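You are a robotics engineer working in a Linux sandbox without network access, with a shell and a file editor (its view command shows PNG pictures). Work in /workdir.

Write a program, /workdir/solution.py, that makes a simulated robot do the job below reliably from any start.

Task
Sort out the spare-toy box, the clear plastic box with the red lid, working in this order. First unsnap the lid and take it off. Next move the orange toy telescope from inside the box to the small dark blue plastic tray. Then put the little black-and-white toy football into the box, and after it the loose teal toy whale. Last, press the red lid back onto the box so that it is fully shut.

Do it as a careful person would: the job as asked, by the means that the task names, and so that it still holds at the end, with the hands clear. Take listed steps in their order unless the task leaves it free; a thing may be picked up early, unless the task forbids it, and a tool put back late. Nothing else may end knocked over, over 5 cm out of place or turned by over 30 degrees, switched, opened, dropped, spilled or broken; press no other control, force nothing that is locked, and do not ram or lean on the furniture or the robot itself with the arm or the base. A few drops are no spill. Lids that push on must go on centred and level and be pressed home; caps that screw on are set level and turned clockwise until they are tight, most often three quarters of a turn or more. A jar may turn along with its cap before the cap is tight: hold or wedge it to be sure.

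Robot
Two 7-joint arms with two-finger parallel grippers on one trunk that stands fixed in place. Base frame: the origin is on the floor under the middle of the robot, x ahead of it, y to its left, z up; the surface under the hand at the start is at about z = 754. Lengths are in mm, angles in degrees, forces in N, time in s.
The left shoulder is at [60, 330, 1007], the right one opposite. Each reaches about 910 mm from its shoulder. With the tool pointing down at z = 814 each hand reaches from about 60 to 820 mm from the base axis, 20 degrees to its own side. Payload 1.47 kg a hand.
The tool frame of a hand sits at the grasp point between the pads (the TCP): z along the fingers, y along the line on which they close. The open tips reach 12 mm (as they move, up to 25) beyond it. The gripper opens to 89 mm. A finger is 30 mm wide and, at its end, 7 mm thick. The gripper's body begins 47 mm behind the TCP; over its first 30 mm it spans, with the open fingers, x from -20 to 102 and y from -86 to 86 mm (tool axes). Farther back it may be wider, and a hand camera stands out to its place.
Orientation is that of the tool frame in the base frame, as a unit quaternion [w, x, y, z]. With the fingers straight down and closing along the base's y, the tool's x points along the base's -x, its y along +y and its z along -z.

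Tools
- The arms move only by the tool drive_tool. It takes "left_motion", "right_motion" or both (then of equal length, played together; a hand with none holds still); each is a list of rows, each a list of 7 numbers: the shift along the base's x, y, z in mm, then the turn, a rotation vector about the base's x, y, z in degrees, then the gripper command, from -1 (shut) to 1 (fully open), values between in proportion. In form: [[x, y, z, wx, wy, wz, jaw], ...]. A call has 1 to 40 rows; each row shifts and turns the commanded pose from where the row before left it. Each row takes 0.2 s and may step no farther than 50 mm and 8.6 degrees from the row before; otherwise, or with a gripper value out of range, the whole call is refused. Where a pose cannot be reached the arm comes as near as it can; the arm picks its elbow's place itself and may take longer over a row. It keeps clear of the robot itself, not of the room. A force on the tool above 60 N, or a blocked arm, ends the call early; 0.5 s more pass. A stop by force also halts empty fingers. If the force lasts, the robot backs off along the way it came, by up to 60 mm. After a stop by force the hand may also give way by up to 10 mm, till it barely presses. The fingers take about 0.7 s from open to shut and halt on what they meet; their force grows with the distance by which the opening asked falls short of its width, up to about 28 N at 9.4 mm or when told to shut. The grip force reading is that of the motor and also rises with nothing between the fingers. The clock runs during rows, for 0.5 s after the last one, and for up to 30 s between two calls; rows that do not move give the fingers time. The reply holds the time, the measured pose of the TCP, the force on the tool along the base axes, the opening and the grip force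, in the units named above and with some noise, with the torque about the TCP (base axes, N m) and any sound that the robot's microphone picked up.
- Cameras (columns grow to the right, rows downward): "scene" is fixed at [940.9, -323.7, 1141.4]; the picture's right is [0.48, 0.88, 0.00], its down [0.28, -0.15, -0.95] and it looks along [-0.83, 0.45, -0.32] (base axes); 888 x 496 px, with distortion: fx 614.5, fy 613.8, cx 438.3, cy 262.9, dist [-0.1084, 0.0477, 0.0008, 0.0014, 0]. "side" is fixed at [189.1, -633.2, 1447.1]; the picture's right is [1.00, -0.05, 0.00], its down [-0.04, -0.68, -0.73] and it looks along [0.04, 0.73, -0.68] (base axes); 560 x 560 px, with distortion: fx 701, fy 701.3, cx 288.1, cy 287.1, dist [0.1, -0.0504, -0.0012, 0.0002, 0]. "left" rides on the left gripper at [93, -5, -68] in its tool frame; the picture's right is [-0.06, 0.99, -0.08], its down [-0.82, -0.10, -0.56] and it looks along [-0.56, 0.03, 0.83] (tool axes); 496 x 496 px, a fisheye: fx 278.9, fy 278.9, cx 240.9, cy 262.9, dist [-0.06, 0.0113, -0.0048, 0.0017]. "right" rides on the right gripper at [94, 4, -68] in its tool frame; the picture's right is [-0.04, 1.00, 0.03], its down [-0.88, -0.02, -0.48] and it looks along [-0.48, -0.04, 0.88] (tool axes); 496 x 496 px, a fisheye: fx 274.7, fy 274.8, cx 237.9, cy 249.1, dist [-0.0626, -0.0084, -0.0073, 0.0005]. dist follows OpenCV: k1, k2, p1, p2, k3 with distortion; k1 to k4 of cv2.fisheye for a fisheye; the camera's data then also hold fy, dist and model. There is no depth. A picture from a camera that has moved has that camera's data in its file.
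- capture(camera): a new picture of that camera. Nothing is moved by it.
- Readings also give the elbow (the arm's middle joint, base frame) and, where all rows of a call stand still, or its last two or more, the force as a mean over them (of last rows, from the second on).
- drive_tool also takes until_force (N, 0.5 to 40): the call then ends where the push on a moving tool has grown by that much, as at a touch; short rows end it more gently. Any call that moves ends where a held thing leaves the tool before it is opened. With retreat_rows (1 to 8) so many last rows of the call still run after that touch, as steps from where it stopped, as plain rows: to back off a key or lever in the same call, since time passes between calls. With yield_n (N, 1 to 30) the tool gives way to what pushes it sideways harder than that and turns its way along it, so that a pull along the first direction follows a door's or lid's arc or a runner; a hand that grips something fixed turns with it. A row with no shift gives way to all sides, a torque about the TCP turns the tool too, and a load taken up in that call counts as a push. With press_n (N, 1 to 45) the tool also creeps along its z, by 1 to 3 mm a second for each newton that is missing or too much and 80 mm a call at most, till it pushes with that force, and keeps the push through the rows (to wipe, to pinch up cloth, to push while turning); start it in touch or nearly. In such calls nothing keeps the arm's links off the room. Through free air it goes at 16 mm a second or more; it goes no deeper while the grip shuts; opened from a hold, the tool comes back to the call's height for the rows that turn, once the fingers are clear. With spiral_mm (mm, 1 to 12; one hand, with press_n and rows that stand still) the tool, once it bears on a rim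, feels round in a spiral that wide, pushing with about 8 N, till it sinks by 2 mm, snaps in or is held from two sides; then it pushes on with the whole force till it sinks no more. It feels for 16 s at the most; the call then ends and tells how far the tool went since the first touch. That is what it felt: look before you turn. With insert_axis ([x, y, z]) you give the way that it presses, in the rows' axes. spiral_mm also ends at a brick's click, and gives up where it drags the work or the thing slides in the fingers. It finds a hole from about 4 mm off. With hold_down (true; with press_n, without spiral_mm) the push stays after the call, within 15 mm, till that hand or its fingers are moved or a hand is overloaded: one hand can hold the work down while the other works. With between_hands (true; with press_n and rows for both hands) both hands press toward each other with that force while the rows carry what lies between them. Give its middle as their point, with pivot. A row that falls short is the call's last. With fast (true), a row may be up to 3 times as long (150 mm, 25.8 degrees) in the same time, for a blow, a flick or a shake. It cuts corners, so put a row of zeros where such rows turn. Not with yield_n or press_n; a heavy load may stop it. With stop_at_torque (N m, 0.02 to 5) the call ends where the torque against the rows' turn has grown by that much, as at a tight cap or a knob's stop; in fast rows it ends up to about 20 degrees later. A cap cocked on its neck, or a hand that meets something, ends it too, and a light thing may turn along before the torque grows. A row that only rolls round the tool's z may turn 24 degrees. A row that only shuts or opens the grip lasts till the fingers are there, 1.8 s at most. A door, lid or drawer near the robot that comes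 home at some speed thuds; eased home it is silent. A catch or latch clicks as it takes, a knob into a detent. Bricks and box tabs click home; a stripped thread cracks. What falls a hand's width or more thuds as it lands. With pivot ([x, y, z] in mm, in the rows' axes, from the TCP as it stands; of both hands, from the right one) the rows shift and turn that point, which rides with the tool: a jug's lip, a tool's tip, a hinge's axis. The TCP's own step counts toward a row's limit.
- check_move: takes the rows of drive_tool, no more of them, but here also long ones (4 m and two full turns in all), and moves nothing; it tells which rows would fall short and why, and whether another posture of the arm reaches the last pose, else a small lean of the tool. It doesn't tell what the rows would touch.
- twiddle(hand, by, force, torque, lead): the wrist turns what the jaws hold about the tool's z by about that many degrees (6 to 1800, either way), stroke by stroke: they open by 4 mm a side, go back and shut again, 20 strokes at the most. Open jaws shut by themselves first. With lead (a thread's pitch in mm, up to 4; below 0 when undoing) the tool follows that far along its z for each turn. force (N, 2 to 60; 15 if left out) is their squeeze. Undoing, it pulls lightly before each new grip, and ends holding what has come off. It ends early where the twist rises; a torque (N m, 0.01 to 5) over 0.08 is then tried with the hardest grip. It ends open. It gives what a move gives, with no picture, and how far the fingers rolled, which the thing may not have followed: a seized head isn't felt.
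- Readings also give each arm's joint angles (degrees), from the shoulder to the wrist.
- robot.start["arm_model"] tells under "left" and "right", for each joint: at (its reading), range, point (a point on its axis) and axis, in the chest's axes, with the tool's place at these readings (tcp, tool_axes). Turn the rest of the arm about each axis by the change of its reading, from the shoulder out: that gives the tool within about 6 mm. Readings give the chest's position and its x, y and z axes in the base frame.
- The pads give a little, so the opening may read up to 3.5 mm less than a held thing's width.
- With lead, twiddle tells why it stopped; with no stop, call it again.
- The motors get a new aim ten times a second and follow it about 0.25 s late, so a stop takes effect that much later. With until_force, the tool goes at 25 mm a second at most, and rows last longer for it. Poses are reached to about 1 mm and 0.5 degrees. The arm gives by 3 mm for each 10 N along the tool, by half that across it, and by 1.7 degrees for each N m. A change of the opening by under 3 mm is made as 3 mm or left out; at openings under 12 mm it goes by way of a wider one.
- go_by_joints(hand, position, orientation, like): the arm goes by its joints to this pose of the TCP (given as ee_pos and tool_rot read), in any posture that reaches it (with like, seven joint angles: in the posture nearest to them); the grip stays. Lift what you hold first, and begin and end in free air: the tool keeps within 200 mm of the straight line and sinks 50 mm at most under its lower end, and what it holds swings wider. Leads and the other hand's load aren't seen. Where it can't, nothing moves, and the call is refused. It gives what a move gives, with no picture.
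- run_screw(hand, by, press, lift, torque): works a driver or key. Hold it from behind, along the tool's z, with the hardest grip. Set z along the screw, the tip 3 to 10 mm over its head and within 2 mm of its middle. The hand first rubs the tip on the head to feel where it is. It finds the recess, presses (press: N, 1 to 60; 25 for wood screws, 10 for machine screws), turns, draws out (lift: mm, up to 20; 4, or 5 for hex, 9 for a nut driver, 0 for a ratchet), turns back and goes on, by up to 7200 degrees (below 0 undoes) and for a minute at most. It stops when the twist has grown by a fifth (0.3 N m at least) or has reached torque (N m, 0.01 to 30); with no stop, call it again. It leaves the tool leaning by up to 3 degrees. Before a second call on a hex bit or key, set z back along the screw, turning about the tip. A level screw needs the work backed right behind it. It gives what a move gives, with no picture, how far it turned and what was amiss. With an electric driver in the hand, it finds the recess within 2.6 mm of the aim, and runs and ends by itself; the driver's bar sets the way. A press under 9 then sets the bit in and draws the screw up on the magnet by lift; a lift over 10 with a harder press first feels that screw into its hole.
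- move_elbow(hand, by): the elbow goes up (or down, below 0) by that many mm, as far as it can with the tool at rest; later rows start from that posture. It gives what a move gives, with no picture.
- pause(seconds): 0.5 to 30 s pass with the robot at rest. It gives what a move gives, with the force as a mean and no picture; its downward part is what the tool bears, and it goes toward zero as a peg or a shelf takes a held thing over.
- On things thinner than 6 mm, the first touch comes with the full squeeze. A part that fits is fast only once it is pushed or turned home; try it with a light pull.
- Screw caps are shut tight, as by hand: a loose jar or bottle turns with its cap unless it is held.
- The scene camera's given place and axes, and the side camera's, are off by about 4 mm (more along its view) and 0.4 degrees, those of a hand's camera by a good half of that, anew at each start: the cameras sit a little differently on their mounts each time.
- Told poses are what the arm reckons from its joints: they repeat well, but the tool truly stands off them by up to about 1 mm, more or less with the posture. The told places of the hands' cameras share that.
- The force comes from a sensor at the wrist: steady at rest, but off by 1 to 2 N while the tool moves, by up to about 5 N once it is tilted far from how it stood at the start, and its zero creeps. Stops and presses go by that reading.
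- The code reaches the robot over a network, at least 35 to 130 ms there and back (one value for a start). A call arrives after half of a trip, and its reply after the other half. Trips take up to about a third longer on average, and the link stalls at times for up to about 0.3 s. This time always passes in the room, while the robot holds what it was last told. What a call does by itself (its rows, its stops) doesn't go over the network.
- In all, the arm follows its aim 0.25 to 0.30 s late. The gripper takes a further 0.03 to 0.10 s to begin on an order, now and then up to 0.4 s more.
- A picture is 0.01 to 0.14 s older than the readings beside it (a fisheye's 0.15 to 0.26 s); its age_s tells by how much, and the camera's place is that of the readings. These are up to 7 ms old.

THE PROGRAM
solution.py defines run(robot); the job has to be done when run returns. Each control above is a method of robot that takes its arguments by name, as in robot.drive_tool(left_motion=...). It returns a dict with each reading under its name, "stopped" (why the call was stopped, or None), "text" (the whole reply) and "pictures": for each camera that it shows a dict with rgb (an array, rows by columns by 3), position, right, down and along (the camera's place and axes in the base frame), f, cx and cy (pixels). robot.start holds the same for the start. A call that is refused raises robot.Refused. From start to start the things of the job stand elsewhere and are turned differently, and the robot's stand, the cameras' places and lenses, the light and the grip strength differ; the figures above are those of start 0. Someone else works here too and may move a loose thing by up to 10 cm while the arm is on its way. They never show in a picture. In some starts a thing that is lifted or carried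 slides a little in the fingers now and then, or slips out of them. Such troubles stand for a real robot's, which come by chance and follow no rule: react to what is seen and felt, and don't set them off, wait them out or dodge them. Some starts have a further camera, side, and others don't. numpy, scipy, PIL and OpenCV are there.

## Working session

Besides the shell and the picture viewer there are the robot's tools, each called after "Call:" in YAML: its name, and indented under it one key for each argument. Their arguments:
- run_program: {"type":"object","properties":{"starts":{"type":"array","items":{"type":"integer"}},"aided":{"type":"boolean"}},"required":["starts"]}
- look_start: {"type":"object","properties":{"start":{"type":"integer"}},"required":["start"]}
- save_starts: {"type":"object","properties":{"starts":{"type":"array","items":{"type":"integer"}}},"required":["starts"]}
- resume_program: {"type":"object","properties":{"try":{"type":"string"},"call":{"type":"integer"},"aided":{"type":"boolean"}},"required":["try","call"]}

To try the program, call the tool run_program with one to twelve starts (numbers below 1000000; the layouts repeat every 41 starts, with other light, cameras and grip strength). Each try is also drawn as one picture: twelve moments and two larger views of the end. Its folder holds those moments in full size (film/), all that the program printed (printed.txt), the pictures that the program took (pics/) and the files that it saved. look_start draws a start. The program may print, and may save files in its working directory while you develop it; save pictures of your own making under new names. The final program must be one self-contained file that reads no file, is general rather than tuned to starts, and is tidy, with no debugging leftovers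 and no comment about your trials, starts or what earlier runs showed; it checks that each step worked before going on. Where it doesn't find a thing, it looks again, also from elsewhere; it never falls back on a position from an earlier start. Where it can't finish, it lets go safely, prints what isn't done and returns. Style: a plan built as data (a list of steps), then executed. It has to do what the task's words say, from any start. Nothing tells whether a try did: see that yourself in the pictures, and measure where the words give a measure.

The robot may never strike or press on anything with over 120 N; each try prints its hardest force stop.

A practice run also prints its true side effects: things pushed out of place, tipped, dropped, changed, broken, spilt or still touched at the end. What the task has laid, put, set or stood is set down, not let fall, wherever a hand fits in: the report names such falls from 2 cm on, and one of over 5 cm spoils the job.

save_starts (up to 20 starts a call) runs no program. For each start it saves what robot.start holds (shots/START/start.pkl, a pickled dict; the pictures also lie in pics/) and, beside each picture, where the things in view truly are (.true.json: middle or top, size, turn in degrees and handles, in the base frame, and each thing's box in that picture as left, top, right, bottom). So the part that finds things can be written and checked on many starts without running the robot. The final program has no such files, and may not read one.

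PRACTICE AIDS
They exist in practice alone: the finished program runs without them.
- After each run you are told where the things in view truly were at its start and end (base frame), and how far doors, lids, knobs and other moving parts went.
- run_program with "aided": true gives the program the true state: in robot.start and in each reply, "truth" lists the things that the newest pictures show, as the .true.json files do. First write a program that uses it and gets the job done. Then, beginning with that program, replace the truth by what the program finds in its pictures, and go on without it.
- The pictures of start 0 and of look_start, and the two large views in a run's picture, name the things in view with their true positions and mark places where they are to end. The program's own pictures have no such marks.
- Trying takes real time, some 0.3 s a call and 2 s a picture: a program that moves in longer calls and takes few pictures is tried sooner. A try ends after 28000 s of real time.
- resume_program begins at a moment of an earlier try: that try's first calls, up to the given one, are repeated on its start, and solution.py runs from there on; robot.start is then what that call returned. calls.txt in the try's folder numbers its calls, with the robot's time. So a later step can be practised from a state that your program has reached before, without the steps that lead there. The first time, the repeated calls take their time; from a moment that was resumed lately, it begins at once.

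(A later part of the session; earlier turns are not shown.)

Call:
run_program:
  starts: [15,4,8,13,17,18,19,22,25,26,29,52]
  aided: true

```text
start 15: the program ran to its end; ended at 213 s after 109 calls; force stops 0; side effects: none; picture: runs/022_start15/film.png
truly, at the start (base frame, mm): spare toy box middle [428.0, 160.0, 787.0], turned -158.0 degrees; toy telescope middle [428.0, 160.0, 771.0], turned 112.0 degrees; toy tray top [376.0, -7.0, 761.0], turned 81.0 degrees; toy football middle [420.0, -222.0, 765.0], turned -32.0 degrees; spares box top [428.0, 160.0, 761.0], turned -158.0 degrees; toy whale middle [465.0, 56.0, 765.0], turned 25.0 degrees; flask cup middle [660.0, -290.0, 989.0], turned 135.0 degrees; small tray middle [376.0, -7.0, 770.0], turned 81.0 degrees; vacuum flask middle [660.0, -290.0, 884.0], turned 135.0 degrees; lid middle [428.0, 160.0, 816.0], turned -158.0 degrees; ink-stained blank top left dust flap middle [585.0, 459.0, 758.0], turned to -0.0 degrees (shut -30.0, open 110.0); wrapped card stack middle [710.0, 299.0, 788.0], turned 164.0 degrees; wrapped card stack middle [709.0, 299.0, 780.0], turned 166.0 degrees; ink-stained blank top lid tab middle [561.0, 496.0, 757.0], turned to 0.0 degrees (shut 0.0, open 90.0); ink-stained blank top lid middle [575.0, 499.0, 757.0], turned to 90.0 degrees (shut 0.0, open 100.0); ink-stained blank barcode panel middle [635.0, 468.0, 758.0], turned to 3.0 degrees (shut 1.0, open 179.0)
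truly, at the end (base frame, mm): spare toy box middle [434.0, 183.0, 787.0], turned -157.0 degrees; toy telescope middle [377.0, -4.0, 771.0], turned 81.0 degrees; toy tray top [377.0, -7.0, 761.0], turned 81.0 degrees; toy football middle [404.0, 175.0, 769.0], turned 29.0 degrees; spares box top [434.0, 183.0, 761.0], turned -157.0 degrees; toy whale middle [453.0, 192.0, 769.0], turned 119.0 degrees; lid middle [434.0, 183.0, 816.0], turned -157.0 degrees; ink-stained blank top lid tab middle [561.0, 496.0, 757.0], turned to 0.0 degrees (shut 0.0, open 90.0); flask cup middle [660.0, -290.0, 989.0], turned 135.0 degrees; ink-stained blank top lid middle [575.0, 499.0, 757.0], turned to 90.0 degrees (shut 0.0, open 100.0); ink-stained blank top right dust flap middle [574.0, 521.0, 759.0], turned to 0.0 degrees (shut -30.0, open 110.0); ink-stained blank top left dust flap middle [585.0, 459.0, 758.0], turned to -0.0 degrees (shut -30.0, open 110.0); sponge middle [558.0, 639.0, 773.0]; vacuum flask middle [660.0, -290.0, 884.0], turned 135.0 degrees; ink-stained blank front panel middle [631.0, 490.0, 759.0], turned to 3.0 degrees (shut 1.0, open 179.0); ink-stained blank side panel middle [624.0, 529.0, 759.0], turned to 3.0 degrees (shut 3.0, open 90.0)
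truly, parts that move: ink-stained blank top left dust flap turns from -30 (shut) to 110 (open) degrees: -0 at the start, -0 to -0 on the way, -0 at the end; ink-stained blank top lid tab turns from 0 (shut) to 90 (open) degrees: 0 at the start, 0 to 0 on the way, 0 at the end; ink-stained blank top lid turns from 0 (shut) to 100 (open) degrees: 90 at the start, 90 to 90 on the way, 90 at the end; ink-stained blank barcode panel turns from 1 (shut) to 179 (open) degrees: 3 at the start, 3 to 3 on the way, 3 at the end; ink-stained blank top right dust flap turns from -30 (shut) to 110 (open) degrees: 0 at the start, 0 to 0 on the way, 0 at the end; ink-stained blank front panel turns from 1 (shut) to 179 (open) degrees: 3 at the start, 3 to 3 on the way, 3 at the end; ink-stained blank side panel turns from 3 (shut) to 90 (open) degrees: 3 at the start, 3 to 3 on the way, 3 at the end

start 4: the program ran to its end; ended at 210 s after 108 calls; force stops 0; side effects: none; picture: runs/022_start4/film.png
truly, at the start (base frame, mm): spare toy box middle [423.0, 85.0, 781.0], turned -167.0 degrees; toy telescope middle [423.0, 85.0, 765.0], turned 103.0 degrees; toy tray top [463.0, -283.0, 755.0], turned -104.0 degrees; toy football middle [363.0, -61.0, 760.0], turned -162.0 degrees; toy whale middle [496.0, -39.0, 758.0], turned 84.0 degrees; lid middle [423.0, 85.0, 810.0], turned -167.0 degrees; small tray middle [463.0, -283.0, 764.0], turned -104.0 degrees; flask cup middle [645.0, -461.0, 983.0], turned 143.0 degrees
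truly, at the end (base frame, mm): spare toy box middle [426.0, 81.0, 781.0], turned -167.0 degrees; toy telescope middle [465.0, -281.0, 765.0], turned 76.0 degrees; toy tray top [464.0, -283.0, 755.0], turned -104.0 degrees; toy football middle [397.0, 76.0, 764.0], turned -172.0 degrees; spares box top [426.0, 81.0, 755.0], turned -167.0 degrees; toy whale middle [458.0, 92.0, 762.0], turned 32.0 degrees; flask cup middle [645.0, -461.0, 983.0], turned 143.0 degrees; mug middle [525.0, -567.0, 797.0], turned 21.0 degrees; small tray middle [464.0, -283.0, 764.0], turned -104.0 degrees; vacuum flask middle [645.0, -461.0, 877.0], turned 143.0 degrees
truly, parts that move: ink-stained blank top lid tab turns from 0 (shut) to 90 (open) degrees: 0 at the start, 0 to 0 on the way, 0 at the end; ink-stained blank top lid turns from 0 (shut) to 100 (open) degrees: 90 at the start, 90 to 90 on the way, 90 at the end; ink-stained blank front panel turns from 1 (shut) to 179 (open) degrees: 3 at the start, 3 to 3 on the way, 3 at the end; ink-stained blank side panel turns from 3 (shut) to 90 (open) degrees: 3 at the start, 3 to 3 on the way, 3 at the end; ink-stained blank bottom flap turns from 0 (shut) to 100 (open) degrees: 90 at the start, 90 to 90 on the way, 90 at the end; ink-stained blank bottom flap tab turns from 0 (shut) to 90 (open) degrees: 0 at the start, 0 to 0 on the way, 0 at the end; ink-stained blank top left dust flap turns from -30 (shut) to 110 (open) degrees: -0 at the start, -0 to -0 on the way, -0 at the end; ink-stained blank top right dust flap turns from -30 (shut) to 110 (open) degrees: 0 at the start, 0 to 0 on the way, 0 at the end

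start 8: the program ran to its end; ended at 247 s after 138 calls; force stops 0; side effects: none; picture: runs/022_start8/film.png
truly, at the start (base frame, mm): spare toy box middle [402.0, 179.0, 780.0], turned -160.0 degrees; toy telescope middle [402.0, 179.0, 764.0], turned 110.0 degrees; toy tray top [511.0, -179.0, 754.0], turned 159.0 degrees; toy football middle [375.0, -222.0, 758.0], turned 40.0 degrees; spares box top [402.0, 179.0, 754.0], turned -160.0 degrees; toy whale middle [418.0, 69.0, 757.0], turned 155.0 degrees; flask cup middle [699.0, -237.0, 982.0], turned 67.0 degrees; small tray middle [511.0, -179.0, 762.0], turned 159.0 degrees; lid middle [402.0, 179.0, 809.0], turned -160.0 degrees; vacuum flask middle [699.0, -237.0, 876.0], turned 67.0 degrees; mug middle [615.0, -370.0, 796.0], turned 83.0 degrees; toy spade middle [711.0, -12.0, 753.0], turned 177.0 degrees; toy dinosaur middle [731.0, -15.0, 755.0], turned 107.0 degrees; toy bear middle [755.0, -4.0, 755.0], turned 147.0 degrees; toy fish middle [722.0, 69.0, 756.0], turned -56.0 degrees; toy bear middle [705.0, 102.0, 756.0], turned -127.0 degrees
truly, at the end (base frame, mm): spare toy box middle [411.0, 175.0, 780.0], turned -158.0 degrees; toy telescope middle [510.0, -177.0, 763.0], turned 159.0 degrees; toy tray top [511.0, -179.0, 754.0], turned 159.0 degrees; toy football middle [384.0, 165.0, 762.0], turned 8.0 degrees; spares box top [411.0, 175.0, 754.0], turned -158.0 degrees; toy whale middle [438.0, 182.0, 761.0], turned -139.0 degrees; ink-stained blank top lid tab middle [468.0, 525.0, 750.0], turned to 0.0 degrees (shut 0.0, open 90.0); ink-stained blank top left dust flap middle [485.0, 485.0, 751.0], turned to -0.0 degrees (shut -30.0, open 110.0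); ink-stained blank top lid middle [482.0, 525.0, 750.0], turned to 90.0 degrees (shut 0.0, open 100.0); lid middle [411.0, 175.0, 809.0], turned -158.0 degrees; ink-stained blank barcode panel middle [535.0, 485.0, 751.0], turned to 3.0 degrees (shut 1.0, open 179.0); ink-stained blank front panel middle [535.0, 507.0, 752.0], turned to 3.0 degrees (shut 1.0, open 179.0); ink-stained blank side panel middle [535.0, 547.0, 751.0], turned to 3.0 degrees (shut 3.0, open 90.0); mug middle [615.0, -370.0, 796.0], turned 83.0 degrees; sponge middle [495.0, 682.0, 766.0]; ink-stained blank bottom flap middle [588.0, 507.0, 752.0], turned to 90.0 degrees (shut 0.0, open 100.0)
truly, parts that move: ink-stained blank top left dust flap turns from -30 (shut) to 110 (open) degrees: -0 at the start, -0 to -0 on the way, -0 at the end; ink-stained blank barcode panel turns from 1 (shut) to 179 (open) degrees: 3 at the start, 3 to 3 on the way, 3 at the end; ink-stained blank top lid tab turns from 0 (shut) to 90 (open) degrees: 0 at the start, 0 to 0 on the way, 0 at the end; ink-stained blank top lid turns from 0 (shut) to 100 (open) degrees: 90 at the start, 90 to 90 on the way, 90 at the end; ink-stained blank front panel turns from 1 (shut) to 179 (open) degrees: 3 at the start, 3 to 3 on the way, 3 at the end; ink-stained blank side panel turns from 3 (shut) to 90 (open) degrees: 3 at the start, 3 to 3 on the way, 3 at the end; ink-stained blank bottom flap turns from 0 (shut) to 100 (open) degrees: 90 at the start, 90 to 90 on the way, 90 at the end; top green flat box blank top lid tab turns from 0 (shut) to 90 (open) degrees: -0 at the start, -0 to -0 on the way, -0 at the end
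press the lid back onto the box: the fingers missed the lid's rim
press the lid back onto the box: the fingers missed the lid's rim

start 13: the program ran to its end; ended at 532 s after 285 calls; force stops 0; side effects: none; picture: runs/022_start13/film.png
truly, at the start (base frame, mm): spare toy box middle [392.0, 20.0, 779.0], turned 166.0 degrees; toy telescope middle [392.0, 20.0, 762.0], turned 76.0 degrees; toy tray top [248.0, -120.0, 753.0], turned -87.0 degrees; toy football middle [363.0, -220.0, 757.0], turned 132.0 degrees; spares box top [392.0, 20.0, 752.0], turned 166.0 degrees; toy whale middle [386.0, -370.0, 756.0], turned 91.0 degrees; flask cup middle [588.0, -441.0, 980.0], turned 113.0 degrees; vacuum flask middle [588.0, -441.0, 875.0], turned 113.0 degrees; lid middle [392.0, 20.0, 808.0], turned 166.0 degrees; mug middle [480.0, -578.0, 796.0], turned 93.0 degrees; toy spade middle [661.0, -222.0, 751.0], turned 166.0 degrees; small tray middle [248.0, -120.0, 762.0], turned -87.0 degrees; top green flat box blank top lid tab middle [726.0, -389.0, 754.0], turned to -0.0 degrees (shut 0.0, open 90.0); toy dinosaur middle [679.0, -230.0, 754.0], turned 96.0 degrees; second-from-top green flat box blank top lid tab middle [734.0, -380.0, 751.0], turned to -0.0 degrees (shut 0.0, open 90.0); top green flat box blank top right dust flap middle [740.0, -365.0, 755.0], turned to 0.0 degrees (shut -30.0, open 110.0)
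truly, at the end (base frame, mm): spare toy box middle [391.0, 19.0, 779.0], turned 166.0 degrees; toy telescope middle [248.0, -116.0, 762.0], turned 94.0 degrees; toy tray top [248.0, -120.0, 753.0], turned -87.0 degrees; toy football middle [362.0, 25.0, 761.0], turned 126.0 degrees; spares box top [391.0, 19.0, 752.0], turned 166.0 degrees; toy whale middle [417.0, 8.0, 760.0], turned -176.0 degrees; flask cup middle [588.0, -441.0, 980.0], turned 113.0 degrees; vacuum flask middle [588.0, -441.0, 875.0], turned 113.0 degrees; mug middle [480.0, -578.0, 796.0], turned 93.0 degrees; ink-stained blank top right dust flap middle [551.0, 373.0, 750.0], turned to 0.0 degrees (shut -30.0, open 110.0); sponge middle [574.0, 499.0, 765.0]; ink-stained blank top lid tab middle [541.0, 348.0, 749.0], turned to 0.0 degrees (shut 0.0, open 90.0); ink-stained blank top lid middle [554.0, 351.0, 749.0], turned to 90.0 degrees (shut 0.0, open 100.0); ink-stained blank top left dust flap middle [568.0, 313.0, 749.0], turned to -0.0 degrees (shut -30.0, open 110.0); ink-stained blank side panel middle [599.0, 388.0, 750.0], turned to 3.0 degrees (shut 3.0, open 90.0); ink-stained blank front panel middle [610.0, 349.0, 750.0], turned to 3.0 degrees (shut 1.0, open 179.0)
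truly, parts that move: top green flat box blank top lid tab turns from 0 (shut) to 90 (open) degrees: -0 at the start, -0 to -0 on the way, -0 at the end; second-from-top green flat box blank top lid tab turns from 0 (shut) to 90 (open) degrees: -0 at the start, -0 to -0 on the way, -0 at the end; top green flat box blank top right dust flap turns from -30 (shut) to 110 (open) degrees: 0 at the start, 0 to 0 on the way, 0 at the end; ink-stained blank top lid tab turns from 0 (shut) to 90 (open) degrees: 0 at the start, 0 to 0 on the way, 0 at the end; ink-stained blank top left dust flap turns from -30 (shut) to 110 (open) degrees: -0 at the start, -0 to -0 on the way, -0 at the end; ink-stained blank top lid turns from 0 (shut) to 100 (open) degrees: 90 at the start, 90 to 90 on the way, 90 at the end; ink-stained blank top right dust flap turns from -30 (shut) to 110 (open) degrees: 0 at the start, 0 to 0 on the way, 0 at the end; ink-stained blank front panel turns from 1 (shut) to 179 (open) degrees: 3 at the start, 3 to 3 on the way, 3 at the end
press the lid back onto the box: the left arm was stopped in row 8 (left hand): the held thing left the tool; the commanded pose i
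press the lid back onto the box: the left arm was stopped in row 5 (left hand): the held thing left the tool; the commanded pose i
press the lid back onto the box: the lid cannot be made out from close by
press the lid back onto the box: the left hand fell short of its aim
press the lid back onto the box: the box cannot be made out from close by
press the lid back onto the box: the box cannot be made out from close by
Not done: press the lid back onto the box

start 17: the program ran to its end; ended at 210 s after 109 calls; force stops 0; side effects: none; picture: runs/022_start17/film.png
truly, at the start (base frame, mm): spare toy box middle [445.0, 163.0, 784.0], turned 171.0 degrees; toy telescope middle [445.0, 163.0, 767.0], turned 81.0 degrees; toy tray top [363.0, -221.0, 757.0], turned -78.0 degrees; toy football middle [498.0, -251.0, 762.0], turned 137.0 degrees; spares box top [445.0, 163.0, 757.0], turned 171.0 degrees; toy whale middle [549.0, -40.0, 761.0], turned 3.0 degrees; lid middle [445.0, 163.0, 813.0], turned 171.0 degrees; small tray middle [363.0, -221.0, 766.0], turned -78.0 degrees; flask cup middle [776.0, -259.0, 985.0], turned 59.0 degrees; vacuum flask middle [776.0, -259.0, 880.0], turned 59.0 degrees; mug middle [671.0, -438.0, 801.0], turned 42.0 degrees; toy spade middle [743.0, -51.0, 756.0], turned 174.0 degrees
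truly, at the end (base frame, mm): spare toy box middle [447.0, 156.0, 784.0], turned 180.0 degrees; toy telescope middle [363.0, -222.0, 767.0], turned 102.0 degrees; toy tray top [363.0, -221.0, 757.0], turned -78.0 degrees; toy football middle [414.0, 132.0, 766.0], turned -155.0 degrees; spares box top [447.0, 156.0, 757.0], turned 180.0 degrees; toy whale middle [477.0, 158.0, 765.0], turned 21.0 degrees; small tray middle [363.0, -221.0, 766.0], turned -78.0 degrees; ink-stained blank top lid tab middle [544.0, 497.0, 754.0], turned to 0.0 degrees (shut 0.0, open 90.0); ink-stained blank top right dust flap middle [550.0, 524.0, 755.0], turned to 0.0 degrees (shut -30.0, open 110.0); ink-stained blank top lid middle [557.0, 503.0, 754.0], turned to 90.0 degrees (shut 0.0, open 100.0); lid middle [447.0, 156.0, 813.0], turned 180.0 degrees; ink-stained blank top left dust flap middle [576.0, 467.0, 754.0], turned to -0.0 degrees (shut -30.0, open 110.0); ink-stained blank side panel middle [596.0, 544.0, 755.0], turned to 3.0 degrees (shut 3.0, open 90.0); sponge middle [555.0, 651.0, 770.0]; ink-stained blank middle [605.0, 524.0, 754.0], turned 114.0 degrees; ink-stained blank front panel middle [613.0, 508.0, 756.0], turned to 3.0 degrees (shut 1.0, open 179.0)
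truly, parts that move: ink-stained blank top left dust flap turns from -30 (shut) to 110 (open) degrees: -0 at the start, -0 to -0 on the way, -0 at the end; ink-stained blank top lid tab turns from 0 (shut) to 90 (open) degrees: 0 at the start, 0 to 0 on the way, 0 at the end; ink-stained blank top lid turns from 0 (shut) to 100 (open) degrees: 90 at the start, 90 to 90 on the way, 90 at the end; ink-stained blank top right dust flap turns from -30 (shut) to 110 (open) degrees: 0 at the start, 0 to 0 on the way, 0 at the end; ink-stained blank barcode panel turns from 1 (shut) to 179 (open) degrees: 3 at the start, 3 to 3 on the way, 3 at the end; ink-stained blank front panel turns from 1 (shut) to 179 (open) degrees: 3 at the start, 3 to 3 on the way, 3 at the end; ink-stained blank side panel turns from 3 (shut) to 90 (open) degrees: 3 at the start, 3 to 3 on the way, 3 at the end; top green flat box blank top lid tab turns from 0 (shut) to 90 (open) degrees: -0 at the start, -0 to -0 on the way, -0 at the end

start 18: the program ran to its end; ended at 212 s after 109 calls; force stops 0; side effects: none; picture: runs/022_start18/film.png
truly, at the start (base frame, mm): spare toy box middle [426.0, 134.0, 781.0], turned -167.0 degrees; toy telescope middle [426.0, 134.0, 765.0], turned 103.0 degrees; toy tray top [482.0, -135.0, 755.0], turned -172.0 degrees; toy football middle [378.0, -238.0, 759.0], turned -23.0 degrees; spares box top [426.0, 134.0, 755.0], turned -167.0 degrees; toy whale middle [311.0, -7.0, 758.0], turned -29.0 degrees; lid middle [426.0, 134.0, 810.0], turned -167.0 degrees; flask cup middle [666.0, -327.0, 983.0], turned 109.0 degrees; small tray middle [482.0, -135.0, 763.0], turned -172.0 degrees; vacuum flask middle [666.0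, -327.0, 877.0], turned 109.0 degrees
truly, at the end (base frame, mm): spare toy box middle [431.0, 123.0, 781.0], turned -165.0 degrees; toy telescope middle [485.0, -134.0, 764.0], turned 7.0 degrees; toy tray top [482.0, -134.0, 755.0], turned -172.0 degrees; toy football middle [399.0, 121.0, 763.0], turned 71.0 degrees; spares box top [431.0, 123.0, 755.0], turned -165.0 degrees; toy whale middle [463.0, 136.0, 762.0], turned 26.0 degrees; flask cup middle [666.0, -327.0, 983.0], turned 109.0 degrees; lid middle [431.0, 123.0, 810.0], turned -165.0 degrees; vacuum flask middle [666.0, -327.0, 877.0], turned 109.0 degrees; mug middle [675.0, -474.0, 797.0], turned 55.0 degrees
truly, parts that move: ink-stained blank top lid tab turns from 0 (shut) to 90 (open) degrees: 0 at the start, 0 to 0 on the way, 0 at the end; ink-stained blank top lid turns from 0 (shut) to 100 (open) degrees: 90 at the start, 90 to 90 on the way, 90 at the end; ink-stained blank top right dust flap turns from -30 (shut) to 110 (open) degrees: 0 at the start, 0 to 0 on the way, 0 at the end

start 19: the program ran to its end; ended at 212 s after 108 calls; force stops 0; side effects: none; picture: runs/022_start19/film.png
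truly, at the start (base frame, mm): spare toy box middle [392.0, 42.0, 782.0], turned 167.0 degrees; toy telescope middle [392.0, 42.0, 766.0], turned 77.0 degrees; toy tray top [301.0, -193.0, 756.0], turned -105.0 degrees; toy football middle [417.0, -177.0, 760.0], turned 86.0 degrees; toy whale middle [393.0, -309.0, 759.0], turned -160.0 degrees; flask cup middle [619.0, -385.0, 984.0], turned 62.0 degrees; lid middle [392.0, 42.0, 811.0], turned 167.0 degrees; vacuum flask middle [619.0, -385.0, 878.0], turned 62.0 degrees; small tray middle [301.0, -193.0, 765.0], turned -105.0 degrees; mug middle [547.0, -568.0, 800.0], turned -4.0 degrees; toy spade middle [676.0, -206.0, 755.0], turned 166.0 degrees
truly, at the end (base frame, mm): spare toy box middle [388.0, 35.0, 782.0], turned 168.0 degrees; toy telescope middle [304.0, -190.0, 766.0], turned 76.0 degrees; toy tray top [301.0, -193.0, 756.0], turned -105.0 degrees; toy football middle [360.0, 44.0, 764.0], turned 88.0 degrees; spares box top [388.0, 35.0, 756.0], turned 168.0 degrees; toy whale middle [416.0, 26.0, 763.0], turned -175.0 degrees; flask cup middle [619.0, -385.0, 984.0], turned 62.0 degrees; mug middle [547.0, -568.0, 800.0], turned -4.0 degrees; vacuum flask middle [619.0, -385.0, 878.0], turned 62.0 degrees; small tray middle [301.0, -193.0, 765.0], turned -105.0 degrees; ink-stained blank top lid tab middle [562.0, 365.0, 752.0], turned to 0.0 degrees (shut 0.0, open 90.0); ink-stained blank top right dust flap middle [573.0, 391.0, 754.0], turned to 0.0 degrees (shut -30.0, open 110.0); ink-stained blank top lid middle [576.0, 369.0, 752.0], turned to 90.0 degrees (shut 0.0, open 100.0); sponge middle [597.0, 516.0, 768.0]; ink-stained blank top left dust flap middle [589.0, 331.0, 753.0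], turned to -0.0 degrees (shut -30.0, open 110.0); ink-stained blank side panel middle [621.0, 405.0, 754.0], turned to 3.0 degrees (shut 3.0, open 90.0)
truly, parts that move: ink-stained blank top lid tab turns from 0 (shut) to 90 (open) degrees: 0 at the start, 0 to 0 on the way, 0 at the end; ink-stained blank top left dust flap turns from -30 (shut) to 110 (open) degrees: -0 at the start, -0 to -0 on the way, -0 at the end; ink-stained blank top lid turns from 0 (shut) to 100 (open) degrees: 90 at the start, 90 to 90 on the way, 90 at the end; ink-stained blank top right dust flap turns from -30 (shut) to 110 (open) degrees: 0 at the start, 0 to 0 on the way, 0 at the end; ink-stained blank front panel turns from 1 (shut) to 179 (open) degrees: 3 at the start, 3 to 3 on the way, 3 at the end; ink-stained blank side panel turns from 3 (shut) to 90 (open) degrees: 3 at the start, 3 to 3 on the way, 3 at the end; ink-stained blank barcode panel turns from 1 (shut) to 179 (open) degrees: 3 at the start, 3 to 3 on the way, 3 at the end; top green flat box blank top lid tab turns from 0 (shut) to 90 (open) degrees: -0 at the start, -0 to -0 on the way, -0 at the end

start 22: the program ran to its end; ended at 213 s after 108 calls; force stops 0; side effects: none; picture: runs/022_start22/film.png
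truly, at the start (base frame, mm): spare toy box middle [422.0, 33.0, 787.0], turned 163.0 degrees; toy telescope middle [422.0, 33.0, 770.0], turned 73.0 degrees; toy tray top [339.0, -289.0, 761.0], turned -21.0 degrees; toy football middle [480.0, -240.0, 765.0], turned -168.0 degrees; spares box top [422.0, 33.0, 760.0], turned 163.0 degrees; toy whale middle [495.0, -148.0, 764.0], turned 71.0 degrees; flask cup middle [629.0, -459.0, 988.0], turned 161.0 degrees; vacuum flask middle [629.0, -459.0, 883.0], turned 161.0 degrees; lid middle [422.0, 33.0, 816.0], turned 163.0 degrees; mug middle [500.0, -528.0, 800.0], turned 0.0 degrees; small tray middle [339.0, -289.0, 770.0], turned -21.0 degrees; toy spade middle [696.0, -218.0, 759.0], turned 164.0 degrees; toy dinosaur middle [715.0, -226.0, 762.0], turned 94.0 degrees; top green flat box blank top lid tab middle [757.0, -377.0, 762.0], turned to -0.0 degrees (shut 0.0, open 90.0); toy bear middle [755.0, -268.0, 762.0], turned -148.0 degrees; toy bear middle [740.0, -220.0, 762.0], turned 134.0 degrees
truly, at the end (base frame, mm): spare toy box middle [420.0, 29.0, 787.0], turned 162.0 degrees; toy telescope middle [341.0, -290.0, 770.0], turned -28.0 degrees; toy tray top [339.0, -288.0, 761.0], turned -21.0 degrees; toy football middle [392.0, 39.0, 769.0], turned -42.0 degrees; spares box top [420.0, 29.0, 760.0], turned 162.0 degrees; toy whale middle [445.0, 17.0, 768.0], turned 176.0 degrees; mug middle [500.0, -528.0, 800.0], turned 0.0 degrees; small tray middle [339.0, -288.0, 770.0], turned -21.0 degrees; flask cup middle [629.0, -459.0, 988.0], turned 161.0 degrees; vacuum flask middle [629.0, -459.0, 883.0], turned 161.0 degrees; ink-stained blank top lid tab middle [595.0, 355.0, 757.0],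 turned to 0.0 degrees (shut 0.0, open 90.0); ink-stained blank top right dust flap middle [606.0, 381.0, 758.0], turned to 0.0 degrees (shut -30.0, open 110.0); ink-stained blank top lid middle [609.0, 359.0, 757.0], turned to 90.0 degrees (shut 0.0, open 100.0); sponge middle [633.0, 505.0, 773.0]
truly, parts that move: top green flat box blank top lid tab turns from 0 (shut) to 90 (open) degrees: -0 at the start, -0 to -0 on the way, -0 at the end; ink-stained blank top lid tab turns from 0 (shut) to 90 (open) degrees: 0 at the start, 0 to 0 on the way, 0 at the end; ink-stained blank top left dust flap turns from -30 (shut) to 110 (open) degrees: -0 at the start, -0 to -0 on the way, -0 at the end; ink-stained blank top lid turns from 0 (shut) to 100 (open) degrees: 90 at the start, 90 to 90 on the way, 90 at the end; ink-stained blank top right dust flap turns from -30 (shut) to 110 (open) degrees: 0 at the start, 0 to 0 on the way, 0 at the end; ink-stained blank front panel turns from 1 (shut) to 179 (open) degrees: 3 at the start, 3 to 3 on the way, 3 at the end; ink-stained blank side panel turns from 3 (shut) to 90 (open) degrees: 3 at the start, 3 to 3 on the way, 3 at the end; ink-stained blank barcode panel turns from 1 (shut) to 179 (open) degrees: 3 at the start, 3 to 3 on the way, 3 at the end

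start 25: the program ran to its end; ended at 239 s after 123 calls; force stops 0; side effects: none; picture: runs/022_start25/film.png
truly, at the start (base frame, mm): spare toy box middle [412.0, 76.0, 778.0], turned 157.0 degrees; toy telescope middle [412.0, 76.0, 762.0], turned 67.0 degrees; toy tray top [353.0, -209.0, 752.0], turned 90.0 degrees; toy football middle [312.0, 52.0, 757.0], turned -168.0 degrees; spares box top [412.0, 76.0, 752.0], turned 157.0 degrees; toy whale middle [324.0, -86.0, 756.0], turned 164.0 degrees; lid middle [412.0, 76.0, 808.0], turned 157.0 degrees; small tray middle [353.0, -209.0, 761.0], turned 90.0 degrees; flask cup middle [650.0, -482.0, 980.0], turned 57.0 degrees; vacuum flask middle [650.0, -482.0, 875.0], turned 57.0 degrees; toy spade middle [690.0, -189.0, 751.0], turned 164.0 degrees; toy dinosaur middle [709.0, -197.0, 754.0], turned 94.0 degrees
truly, at the end (base frame, mm): spare toy box middle [410.0, 71.0, 778.0], turned 156.0 degrees; toy telescope middle [353.0, -207.0, 762.0], turned 90.0 degrees; toy tray top [353.0, -209.0, 752.0], turned 90.0 degrees; toy football middle [379.0, 79.0, 761.0], turned 176.0 degrees; spares box top [410.0, 71.0, 752.0], turned 156.0 degrees; toy whale middle [435.0, 55.0, 760.0], turned 176.0 degrees; mug middle [496.0, -549.0, 795.0], turned 81.0 degrees; flask cup middle [650.0, -482.0, 980.0], turned 57.0 degrees; small tray middle [353.0, -209.0, 761.0], turned 90.0 degrees; vacuum flask middle [650.0, -482.0, 875.0], turned 57.0 degrees; sponge middle [606.0, 514.0, 764.0]; ink-stained blank top left dust flap middle [621.0, 376.0, 749.0], turned to -0.0 degrees (shut -30.0, open 110.0); ink-stained blank top lid tab middle [629.0, 419.0, 749.0], turned to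 0.0 degrees (shut 0.0, open 90.0)
truly, parts that move: ink-stained blank top left dust flap turns from -30 (shut) to 110 (open) degrees: -0 at the start, -0 to -0 on the way, -0 at the end; ink-stained blank top lid tab turns from 0 (shut) to 90 (open) degrees: 0 at the start, 0 to 0 on the way, 0 at the end; ink-stained blank top lid turns from 0 (shut) to 100 (open) degrees: 90 at the start, 90 to 90 on the way, 90 at the end; ink-stained blank front panel turns from 1 (shut) to 179 (open) degrees: 3 at the start, 3 to 3 on the way, 3 at the end; ink-stained blank top right dust flap turns from -30 (shut) to 110 (open) degrees: 0 at the start, 0 to 0 on the way, 0 at the end; ink-stained blank barcode panel turns from 1 (shut) to 179 (open) degrees: 3 at the start, 3 to 3 on the way, 3 at the end; ink-stained blank bottom flap turns from 0 (shut) to 100 (open) degrees: 90 at the start, 90 to 90 on the way, 90 at the end; ink-stained blank side panel turns from 3 (shut) to 90 (open) degrees: 3 at the start, 3 to 3 on the way, 3 at the end

start 26: the program ran to its end; ended at 233 s after 124 calls; force stops 0; side effects: none; picture: runs/022_start26/film.png
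truly, at the start (base frame, mm): spare toy box middle [387.0, 92.0, 778.0], turned -175.0 degrees; toy telescope middle [387.0, 92.0, 762.0], turned 95.0 degrees; toy tray top [304.0, -252.0, 752.0], turned 90.0 degrees; toy football middle [438.0, -252.0, 756.0], turned 89.0 degrees; toy whale middle [424.0, -136.0, 755.0], turned 1.0 degrees; lid middle [387.0, 92.0, 807.0], turned -175.0 degrees; small tray middle [304.0, -252.0, 760.0], turned 90.0 degrees; flask cup middle [663.0, -369.0, 980.0], turned 62.0 degrees; wrapped card stack middle [686.0, 135.0, 780.0], turned -110.0 degrees; wrapped card stack middle [685.0, 134.0, 771.0], turned -109.0 degrees; wrapped card stack middle [682.0, 214.0, 780.0], turned 161.0 degrees; vacuum flask middle [663.0, -369.0, 874.0], turned 62.0 degrees; wrapped card stack middle [681.0, 213.0, 771.0], turned 162.0 degrees; wrapped card stack middle [686.0, 135.0, 763.0], turned -110.0 degrees
truly, at the end (base frame, mm): spare toy box middle [389.0, 87.0, 778.0], turned -174.0 degrees; toy telescope middle [306.0, -249.0, 762.0], turned 90.0 degrees; toy tray top [305.0, -251.0, 752.0], turned 90.0 degrees; toy football middle [358.0, 88.0, 760.0], turned 79.0 degrees; spares box top [389.0, 87.0, 752.0], turned -174.0 degrees; toy whale middle [422.0, 94.0, 759.0], turned 22.0 degrees; small tray middle [305.0, -251.0, 760.0], turned 90.0 degrees; mug middle [526.0, -553.0, 792.0], turned 7.0 degrees; ink-stained blank top lid tab middle [527.0, 410.0, 748.0], turned to 0.0 degrees (shut 0.0, open 90.0); flask cup middle [663.0, -369.0, 980.0], turned 62.0 degrees; ink-stained blank top right dust flap middle [536.0, 436.0, 749.0], turned to 0.0 degrees (shut -30.0, open 110.0); ink-stained blank top lid middle [540.0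, 414.0, 748.0], turned to 90.0 degrees (shut 0.0, open 100.0); sponge middle [554.0, 562.0, 764.0]; ink-stained blank top left dust flap middle [556.0, 377.0, 749.0], turned to -0.0 degrees (shut -30.0, open 110.0); ink-stained blank side panel middle [584.0, 452.0, 749.0], turned to 3.0 degrees (shut 3.0, open 90.0); vacuum flask middle [663.0, -369.0, 874.0], turned 62.0 degrees
truly, parts that move: ink-stained blank top lid tab turns from 0 (shut) to 90 (open) degrees: 0 at the start, 0 to 0 on the way, 0 at the end; ink-stained blank top lid turns from 0 (shut) to 100 (open) degrees: 90 at the start, 90 to 90 on the way, 90 at the end; ink-stained blank top right dust flap turns from -30 (shut) to 110 (open) degrees: 0 at the start, 0 to 0 on the way, 0 at the end; ink-stained blank front panel turns from 1 (shut) to 179 (open) degrees: 3 at the start, 3 to 3 on the way, 3 at the end; ink-stained blank side panel turns from 3 (shut) to 90 (open) degrees: 3 at the start, 3 to 3 on the way, 3 at the end; ink-stained blank top left dust flap turns from -30 (shut) to 110 (open) degrees: -0 at the start, -0 to -0 on the way, -0 at the end; top green flat box blank top lid tab turns from 0 (shut) to 90 (open) degrees: -0 at the start, -0 to -0 on the way, -0 at the end; second-from-top green flat box blank top lid tab turns from 0 (shut) to 90 (open) degrees: -0 at the start, -0 to -0 on the way, -0 at the end
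press the lid back onto the box: the left arm was stopped in row 8 (left hand): the held thing left the tool; the commanded pose i

start 29: the program ran to its end; ended at 210 s after 108 calls; force stops 0; side effects: none; picture: runs/022_start29/film.png
truly, at the start (base frame, mm): spare toy box middle [392.0, 83.0, 789.0], turned 177.0 degrees; toy telescope middle [392.0, 83.0, 773.0], turned 87.0 degrees; toy tray top [320.0, -300.0, 763.0], turned -62.0 degrees; toy football middle [474.0, -307.0, 768.0], turned -84.0 degrees; spares box top [392.0, 83.0, 763.0], turned 177.0 degrees; toy whale middle [480.0, -41.0, 767.0], turned -129.0 degrees; flask cup middle [622.0, -371.0, 991.0], turned 89.0 degrees; lid middle [392.0, 83.0, 818.0], turned 177.0 degrees; vacuum flask middle [622.0, -371.0, 886.0], turned 89.0 degrees; small tray middle [320.0, -300.0, 772.0], turned -62.0 degrees; toy spade middle [690.0, -135.0, 762.0], turned 170.0 degrees; toy dinosaur middle [709.0, -140.0, 765.0], turned 100.0 degrees; mug middle [600.0, -537.0, 806.0], turned 52.0 degrees; wrapped card stack middle [696.0, 156.0, 790.0], turned -108.0 degrees; toy bear middle [734.0, -132.0, 765.0], turned 140.0 degrees; wrapped card stack middle [696.0, 155.0, 782.0], turned -107.0 degrees
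truly, at the end (base frame, mm): spare toy box middle [394.0, 75.0, 789.0], turned 177.0 degrees; toy telescope middle [321.0, -302.0, 773.0], turned -62.0 degrees; toy tray top [320.0, -300.0, 763.0], turned -62.0 degrees; toy football middle [363.0, 77.0, 772.0], turned -102.0 degrees; spares box top [394.0, 75.0, 763.0], turned 177.0 degrees; toy whale middle [420.0, 72.0, 771.0], turned -163.0 degrees; small tray middle [320.0, -300.0, 772.0], turned -62.0 degrees; flask cup middle [622.0, -371.0, 991.0], turned 89.0 degrees; vacuum flask middle [622.0, -371.0, 886.0], turned 89.0 degrees; mug middle [600.0, -537.0, 806.0], turned 52.0 degrees
truly, parts that move: ink-stained blank top left dust flap turns from -30 (shut) to 110 (open) degrees: -0 at the start, -0 to -0 on the way, -0 at the end; ink-stained blank top lid tab turns from 0 (shut) to 90 (open) degrees: 0 at the start, 0 to 0 on the way, 0 at the end; ink-stained blank top lid turns from 0 (shut) to 100 (open) degrees: 90 at the start, 90 to 90 on the way, 90 at the end; ink-stained blank top right dust flap turns from -30 (shut) to 110 (open) degrees: 0 at the start, 0 to 0 on the way, 0 at the end; ink-stained blank front panel turns from 1 (shut) to 179 (open) degrees: 3 at the start, 3 to 3 on the way, 3 at the end; ink-stained blank side panel turns from 3 (shut) to 90 (open) degrees: 3 at the start, 3 to 3 on the way, 3 at the end; top green flat box blank top lid tab turns from 0 (shut) to 90 (open) degrees: -0 at the start, -0 to -0 on the way, -0 at the end; second-from-top green flat box blank top lid tab turns from 0 (shut) to 90 (open) degrees: -0 at the start, -0 to -0 on the way, -0 at the end

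start 52: the program ran to its end; ended at 237 s after 126 calls; force stops 0; side effects: none; picture: runs/022_start52/film.png
truly, at the start (base frame, mm): spare toy box middle [411.0, 112.0, 789.0], turned 164.0 degrees; toy telescope middle [411.0, 112.0, 773.0], turned 74.0 degrees; toy tray top [364.0, -82.0, 763.0], turned 28.0 degrees; toy football middle [464.0, -163.0, 767.0], turned -152.0 degrees; spares box top [411.0, 112.0, 763.0], turned 164.0 degrees; toy whale middle [479.0, -62.0, 767.0], turned 56.0 degrees; flask cup middle [623.0, -337.0, 991.0], turned 93.0 degrees; lid middle [411.0, 112.0, 818.0], turned 164.0 degrees; small tray middle [364.0, -82.0, 772.0], turned 28.0 degrees; vacuum flask middle [623.0, -337.0, 886.0], turned 93.0 degrees; toy spade middle [700.0, -134.0, 762.0], turned 169.0 degrees; toy dinosaur middle [720.0, -140.0, 765.0], turned 99.0 degrees; toy fish middle [724.0, -56.0, 766.0], turned -67.0 degrees; toy bear middle [710.0, -21.0, 766.0], turned -132.0 degrees; toy bear middle [745.0, -132.0, 765.0], turned 139.0 degrees; toy horse middle [761.0, -154.0, 763.0], turned -71.0 degrees
truly, at the end (base frame, mm): spare toy box middle [415.0, 106.0, 789.0], turned 172.0 degrees; toy telescope middle [367.0, -82.0, 773.0], turned 28.0 degrees; toy tray top [364.0, -83.0, 763.0], turned 29.0 degrees; toy football middle [396.0, 104.0, 771.0], turned 71.0 degrees; spares box top [415.0, 106.0, 763.0], turned 172.0 degrees; toy whale middle [446.0, 106.0, 771.0], turned 15.0 degrees; flask cup middle [623.0, -337.0, 991.0], turned 93.0 degrees; mug middle [563.0, -497.0, 804.0], turned 90.0 degrees; vacuum flask middle [623.0, -337.0, 886.0], turned 93.0 degrees; ink-stained blank top lid tab middle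 [555.0, 430.0, 759.0], turned to 0.0 degrees (shut 0.0, open 90.0); ink-stained blank top right dust flap middle [564.0, 457.0, 761.0], turned to 0.0 degrees (shut -30.0, open 110.0); ink-stained blank top lid middle [568.0, 435.0, 759.0], turned to 90.0 degrees (shut 0.0, open 100.0); ink-stained blank top left dust flap middle [584.0, 397.0, 760.0], turned to -0.0 degrees (shut -30.0, open 110.0); sponge middle [581.0, 583.0, 775.0]; ink-stained blank side panel middle [611.0, 473.0, 761.0], turned to 3.0 degrees (shut 3.0, open 90.0); lid middle [415.0, 106.0, 818.0], turned 172.0 degrees
truly, parts that move: ink-stained blank top left dust flap turns from -30 (shut) to 110 (open) degrees: -0 at the start, -0 to -0 on the way, -0 at the end; ink-stained blank top lid tab turns from 0 (shut) to 90 (open) degrees: 0 at the start, 0 to 0 on the way, 0 at the end; ink-stained blank top lid turns from 0 (shut) to 100 (open) degrees: 90 at the start, 90 to 90 on the way, 90 at the end; ink-stained blank top right dust flap turns from -30 (shut) to 110 (open) degrees: 0 at the start, 0 to 0 on the way, 0 at the end; ink-stained blank front panel turns from 1 (shut) to 179 (open) degrees: 3 at the start, 3 to 3 on the way, 3 at the end; ink-stained blank barcode panel turns from 1 (shut) to 179 (open) degrees: 3 at the start, 3 to 3 on the way, 3 at the end; ink-stained blank side panel turns from 3 (shut) to 90 (open) degrees: 3 at the start, 3 to 3 on the way, 3 at the end
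press the lid back onto the box: the left arm was stopped in row 5 (left hand): the held thing left the tool; the commanded pose i
```

```bash
cd /workdir/dev && python3 sm.py 022 | cut -c1-330
```

```text
022_start13 23:pop w21 w20 w16 w10 {LOST} 109:pinchF6 {LOST} {the lid cannot be made out from close by} 195:pinchF12 {the left hand fell short of its aim} {the box cannot be made out from close by} {the box cannot be made out from close by} {press the lid back onto the box}
     lid .96 1 1 .99 1 .97 1 - .49 .76 .29 .35 .77 - .40 .73 .48 .58 .40 .45 .77 .43 .42 .88 .38 .39 .70 .34 .48 .74 .43 .39 .82 .39 .45 .88 .44 .56 .30 .42 .70 .38 .37 .82 .47 .59 - .38 .67 .38 .51 e14 | tray .60 - .74 .84 - e2 | whal .95 - .97 .95 e4 | foot 1 - .96 .94 .95 e2 | fit 1.00 1.00 1.00 .80 | tele .99 .98 e3 | box 1 
022_start15 24:pop w21 w16 107:snap
     lid .88 1 .97 .97 1 e2 | tray .83 .68 .78 .89 - e3 | whal .72 .77 .88 .81 e4 | foot .98 - .96 .91 .93 e4 | fit .97 1.00 .95 | tele .99 .98 e4 | box 1 1 1 1 1 .93 e2
022_start17 24:pop w21 w20 w17 w11 107:snap
     lid .96 .99 1 1 .99 e1 | tray .92 - .95 .95 e1 | whal .83 .85 .96 .81 e6 | foot .97 - 1 .95 .95 e2 | fit 1.00 1.00 .93 | tele 1 .97 e3 | box .99 .98 .99 .99 .99 .99 e2
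022_start18 24:pop w20 w16 w9 107:snap
     lid 1 1 1 1 1 e3 | tray .92 - .82 .90 - e2 | whal .82 .92 .74 .75 e4 | foot .99 - .99 .96 .97 e2 | fit .99 .99 .95 | tele .99 .96 e4 | box 1 1 1 1 1 .80 e2
022_start19 23:pop w20 w16 w10 106:snap
     lid 1 1 1 1 1 e1 | tray .76 - .77 .82 - e2 | whal .78 - .90 .91 e4 | foot .96 .96 .97 .96 .96 e2 | fit 1.00 .96 .94 | tele 1 .97 e4 | box 1 1 1 1 1 1 e2
022_start22 23:pop w21 w20 w17 w10 106:snap
     lid 1 1 1 1 1 e3 | tray .68 - .71 .80 - e1 | whal .96 .89 .96 .97 e4 | foot .97 - .99 .95 .99 e2 | fit 1.00 .99 .92 | tele 1 .97 e2 | box 1 1 1 1 1 1 e2
022_start25 24:pop w21 w20 w17 w10 121:snap
     lid .97 .98 .98 .98 1 .98 e3 | tray .90 - .88 .95 - e1 | whal .95 .66 .82 .75 e4 | foot .99 - 1 .89 .91 e2 | fit 1.00 .98 .86 1.00 | tele .97 .98 e3 | box 1 - 1 1 1 1 1 e1
022_start26 23:pop w21 w17 w10 {LOST} 122:snap
     lid .98 .97 1 1 .98 1 1 1 e1 | tray .93 - .83 .90 e2 | whal .83 .84 .98 .98 e5 | foot .96 - 1 1 .98 e2 | fit .98 .99 .97 .94 | tele 1 .98 e3 | box 1 1 1 1 1 1 1 e2
022_start29 23:pop w21 w20 w17 w10 106:snap
     lid 1 1 1 1 1 e1 | tray .86 - .83 .92 e2 | whal .81 .71 .98 .97 e4 | foot .98 - 1 .96 .97 e3 | fit 1.00 1.00 .91 | tele 1 .97 e4 | box 1 1 1 - 1 1 1 e2
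022_start4 23:pop w21 w20 w17 w11 106:snap
     lid .99 .92 .92 .92 1 e2 | tray .66 - .75 .84 e2 | whal .95 .93 .99 .99 e3 | foot .99 .77 .93 1 .99 e2 | fit 1.00 1.00 .92 | tele 1 .98 e2 | box 1 1 1 1 1 1 e2
022_start52 24:pop w21 w17 w10 w9 {LOST} 124:snap
     lid .95 .99 1 1 1 1 1 .99 e4 | tray .89 .76 .84 .95 - - e3 | whal .92 .80 .92 .89 e4 | foot .99 - .98 .95 .96 e2 | fit .96 .96 .96 .93 | tele 1 .97 e3 | box .99 .99 .99 .98 .98 .99 .98 e1
022_start8 23:pop w21 w20 w16 w32 w10 {the fingers missed the lid's rim} {the fingers missed the lid's rim} 136:snap
     lid .99 1 1 1 1 1 1 1 .97 e2 | tray .95 - .88 .94 .65 e9 | whal .96 .68 .96 .87 e4 | foot 1 - .96 .91 .88 e3 | fit .99 .98 1.00 .99 .91 | tele 1 .97 e3 | box 1 1 1 - 1 1 1 1 1 e1
```

```bash
cd /workdir/dev && ./lg 022 13 | sed -n '/press the lid/,$p' | grep -v "travel<" | head -90 | cut -c1-130
```

```text
==== press the lid back onto the box
84 LOOK #17 left
 spot box [389.2 19.1 807.8] h-13.8 tilt[0 0] s0.95 ERR [-1.8 0.1] 0.2
86 LOOK #18 left
 spot lid [422.7 151.1 769.7] h-13.1 tilt[-0.3 3.5] s0.99 ERR [-1.3 0.1] -0.1
89 LOOK #19 left
 fit lid [422.4 150.3 770.1] h-13.2 tilt[-0.3 3.7] s1.00 ERR [-1.6 -0.7] -0.2 moved [-0.2 -0.7 0.4]
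90 182 pinch<put_on_lid L [432 191.3 777] h167 F [0.3 -0.5 0.4] w22.6 
91 184.5 pinch<put_on_lid L [431.7 191.5 765.7] h167 F [0.4 0 0.8] w23 TOUCH
92 185.3 pinch<put_on_lid L [432 191.4 765.6] h167 F [0.4 0.1 2.6] w23 
93 186.5 pinch<put_on_lid L [432.2 191.2 765.6] h167 F [-0.6 0.3 5.3] w12.1 
 TRUTH lid [422 171 762] 166 3 [748, 775]
94 188.5 lift_lid<put_on_lid L [431 191.2 834.2] h167 F [0.2 -0.1 0] w0 LOST r8
!!!! press the lid back onto the box: the left arm was LOST r8
96 LOOK #20 left
 spot lid [421.3 170.8 769.1] h-14 tilt[1.8 2.6] s1.00 ERR [-0.7 -0.2] 0
98 LOOK #21 left
 spot lid [421.2 170.8 770] h-13.9 tilt[0.4 3.4] s0.97 ERR [-0.8 -0.2] 0.1
100 LOOK #22 left
 spot box [389.4 19 807.6] h-13.7 tilt[0 0] s1.00 ERR [-1.6 0] 0.3
102 LOOK #23 left
 spot lid [421 170.9 770] h-13.8 tilt[0.4 3.4] s1.00 ERR [-1 -0.1] 0.2
105 LOOK #24 left
 fit lid [420.9 170.5 769.9] h-13.9 tilt[0.3 3.6] s1.00 ERR [-1.1 -0.5] 0.1 moved [-0.1 -0.5 -0.2]
106 202.7 pinch<put_on_lid L [430.5 212.5 777.7] h166 F [0.3 0 0.6] w21.8 
107 205.3 pinch<put_on_lid L [430.7 212 765.9] h166 F [0.4 -0.5 0.8] w21.8 TOUCH
108 206.1 pinch<put_on_lid L [430.8 212.1 765.8] h166 F [-0.2 -0.2 2.8] w21.8 
109 207.1 pinch<put_on_lid L [430.9 211.9 765.7] h166 F [0.4 -0.2 6] w12.1 
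 TRUTH lid [422 170 838] 166 0 [828, 847]
110 209.3 lift_lid<put_on_lid L [430.4 211.9 841.6] h166 F [0.5 -0.6 0] w12.1 
 TRUTH lid [406 86 789] 167 45 [748, 829]
111 210.8 put_on_lid<shut_box L [410.1 110.1 840.2] h166 F [0.4 -0.4 0.3] w0 LOST r5
!!!! press the lid back onto the box: the left arm was LOST r5
113 LOOK #25 left
 spot lid NONE
115 LOOK #26 left
 spot lid [397.5 77.2 775.2] h-13.2 tilt[5.6 0.7] s0.49 ERR [-8.5 -8.8] -0.2
117 LOOK #27 left
 spot lid [404.2 78.9 786.6] h-13.7 tilt[-3.7 3.1] s0.76 ERR [-1.8 -7.1] -0.7
119 LOOK #28 left
 spot lid [413.6 79.3 760.9] h-12.9 tilt[-12.3 5.5] s0.29 ERR [7.6 -6.7] 0.1
121 LOOK #29 left
 spot lid [403.8 76.4 786.8] h-15.7 tilt[15.8 4.9] s0.35 ERR [-2.2 -9.6] -2.7
123 LOOK #30 left
 spot lid [404 79 785.5] h-12.8 tilt[-4.4 1.3] s0.77 ERR [-2 -7] 0.2
125 LOOK #31 left
 spot lid NONE
127 LOOK #32 left
 spot lid [403.3 76.3 787.2] h-15.5 tilt[15.5 4.5] s0.40 ERR [-2.7 -9.7] -2.5
129 LOOK #33 left
 spot lid [403.2 84.8 811.8] h-12.4 tilt[10.1 -3.3] s0.73 ERR [-2.8 -1.2] 0.6
131 LOOK #34 left
 spot lid [413.1 83 764.5] h-12.8 tilt[-22.8 7.8] s0.48 ERR [7.1 -3] 0.2
133 LOOK #35 left
 spot lid [409.4 76.8 767.4] h-13.2 tilt[-8.4 3.4] s0.58 ERR [3.4 -9.2] -0.2
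135 LOOK #36 left
 spot box [389.5 19.4 808.6] h-13.7 tilt[0 0] s0.94 ERR [-1.5 0.4] 0.3
137 LOOK #37 left
 spot lid [411.6 78.6 764.3] h-13 tilt[-11.5 4.7] s0.40 ERR [5.6 -7.4] -0
139 LOOK #38 left
 spot lid [403 76.5 786.7] h-15.3 tilt[15.3 4.3] s0.45 ERR [-3 -9.5] -2.3
141 LOOK #39 left
 spot lid [403.2 84.7 811.2] h-12.3 tilt[9.6 -3.3] s0.77 ERR [-2.8 -1.3] 0.7
143 LOOK #40 left
 spot lid [413.1 81.9 763.5] h-12.8 tilt[-21.6 8.2] s0.43 ERR [7.1 -4.1] 0.2
145 LOOK #41 left
 spot lid [403.3 77 789.1] h-15 tilt[15 2.6] s0.42 ERR [-2.7 -9] -2
147 LOOK #42 left
 spot lid [402.9 85.3 812.8] h-12.1 tilt[9.8 -3.9] s0.88 ERR [-3.1 -0.7] 0.9
149 LOOK #43 left
 spot lid [413.6 80.4 760.2] h-12.9 tilt[-16.7 6.6] s0.38 ERR [7.6 -5.6] 0.1
151 LOOK #44 left
 spot lid [403.1 76.6 788.3] h-15 tilt[15.2 3] s0.39 ERR [-2.9 -9.4] -2
153 LOOK #45 left
 spot lid [403.8 79.1 786.5] h-12.7 tilt[-3.6 0.6] s0.70 ERR [-2.2 -6.9] 0.3
155 LOOK #46 left
 spot lid [413 79.5 761.1] h-13 tilt[-12.5 5.3] s0.34 ERR [7 -6.5] 0
157 LOOK #47 left
 spot lid [397.5 77.3 774.9] h-13.1 tilt[5.7 0.7] s0.48 ERR [-8.5 -8.7] -0.1
159 LOOK #48 left
 spot lid [402.8 85.1 812.2] h-12.3 tilt[9.6 -3.6] s0.74 ERR [-3.2 -0.9] 0.7
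161 LOOK #49 left
 spot lid [405.7 71.8 765.5] h-13.3 tilt[19.5 -3.9] s0.43 ERR [-0.3 -14.2] -0.3
!!!! press the lid back onto the box: the lid cannot be made out from close by
163 LOOK #50 left
 spot lid [398 76.3 772.8] h-13.4 tilt[5.2 2.3] s0.39 ERR [-8 -9.7] -0.4
165 LOOK #51 left
 spot lid [403.6 78.7 786.3] h-12.9 tilt[-3.5 0.8] s0.82 ERR [-2.4 -7.3] 0.1
167 LOOK #52 left
 spot lid [413.3 80.6 763.4] h-12.9 tilt[-16.9 5.8] s0.39 ERR [7.3 -5.4] 0.1
```

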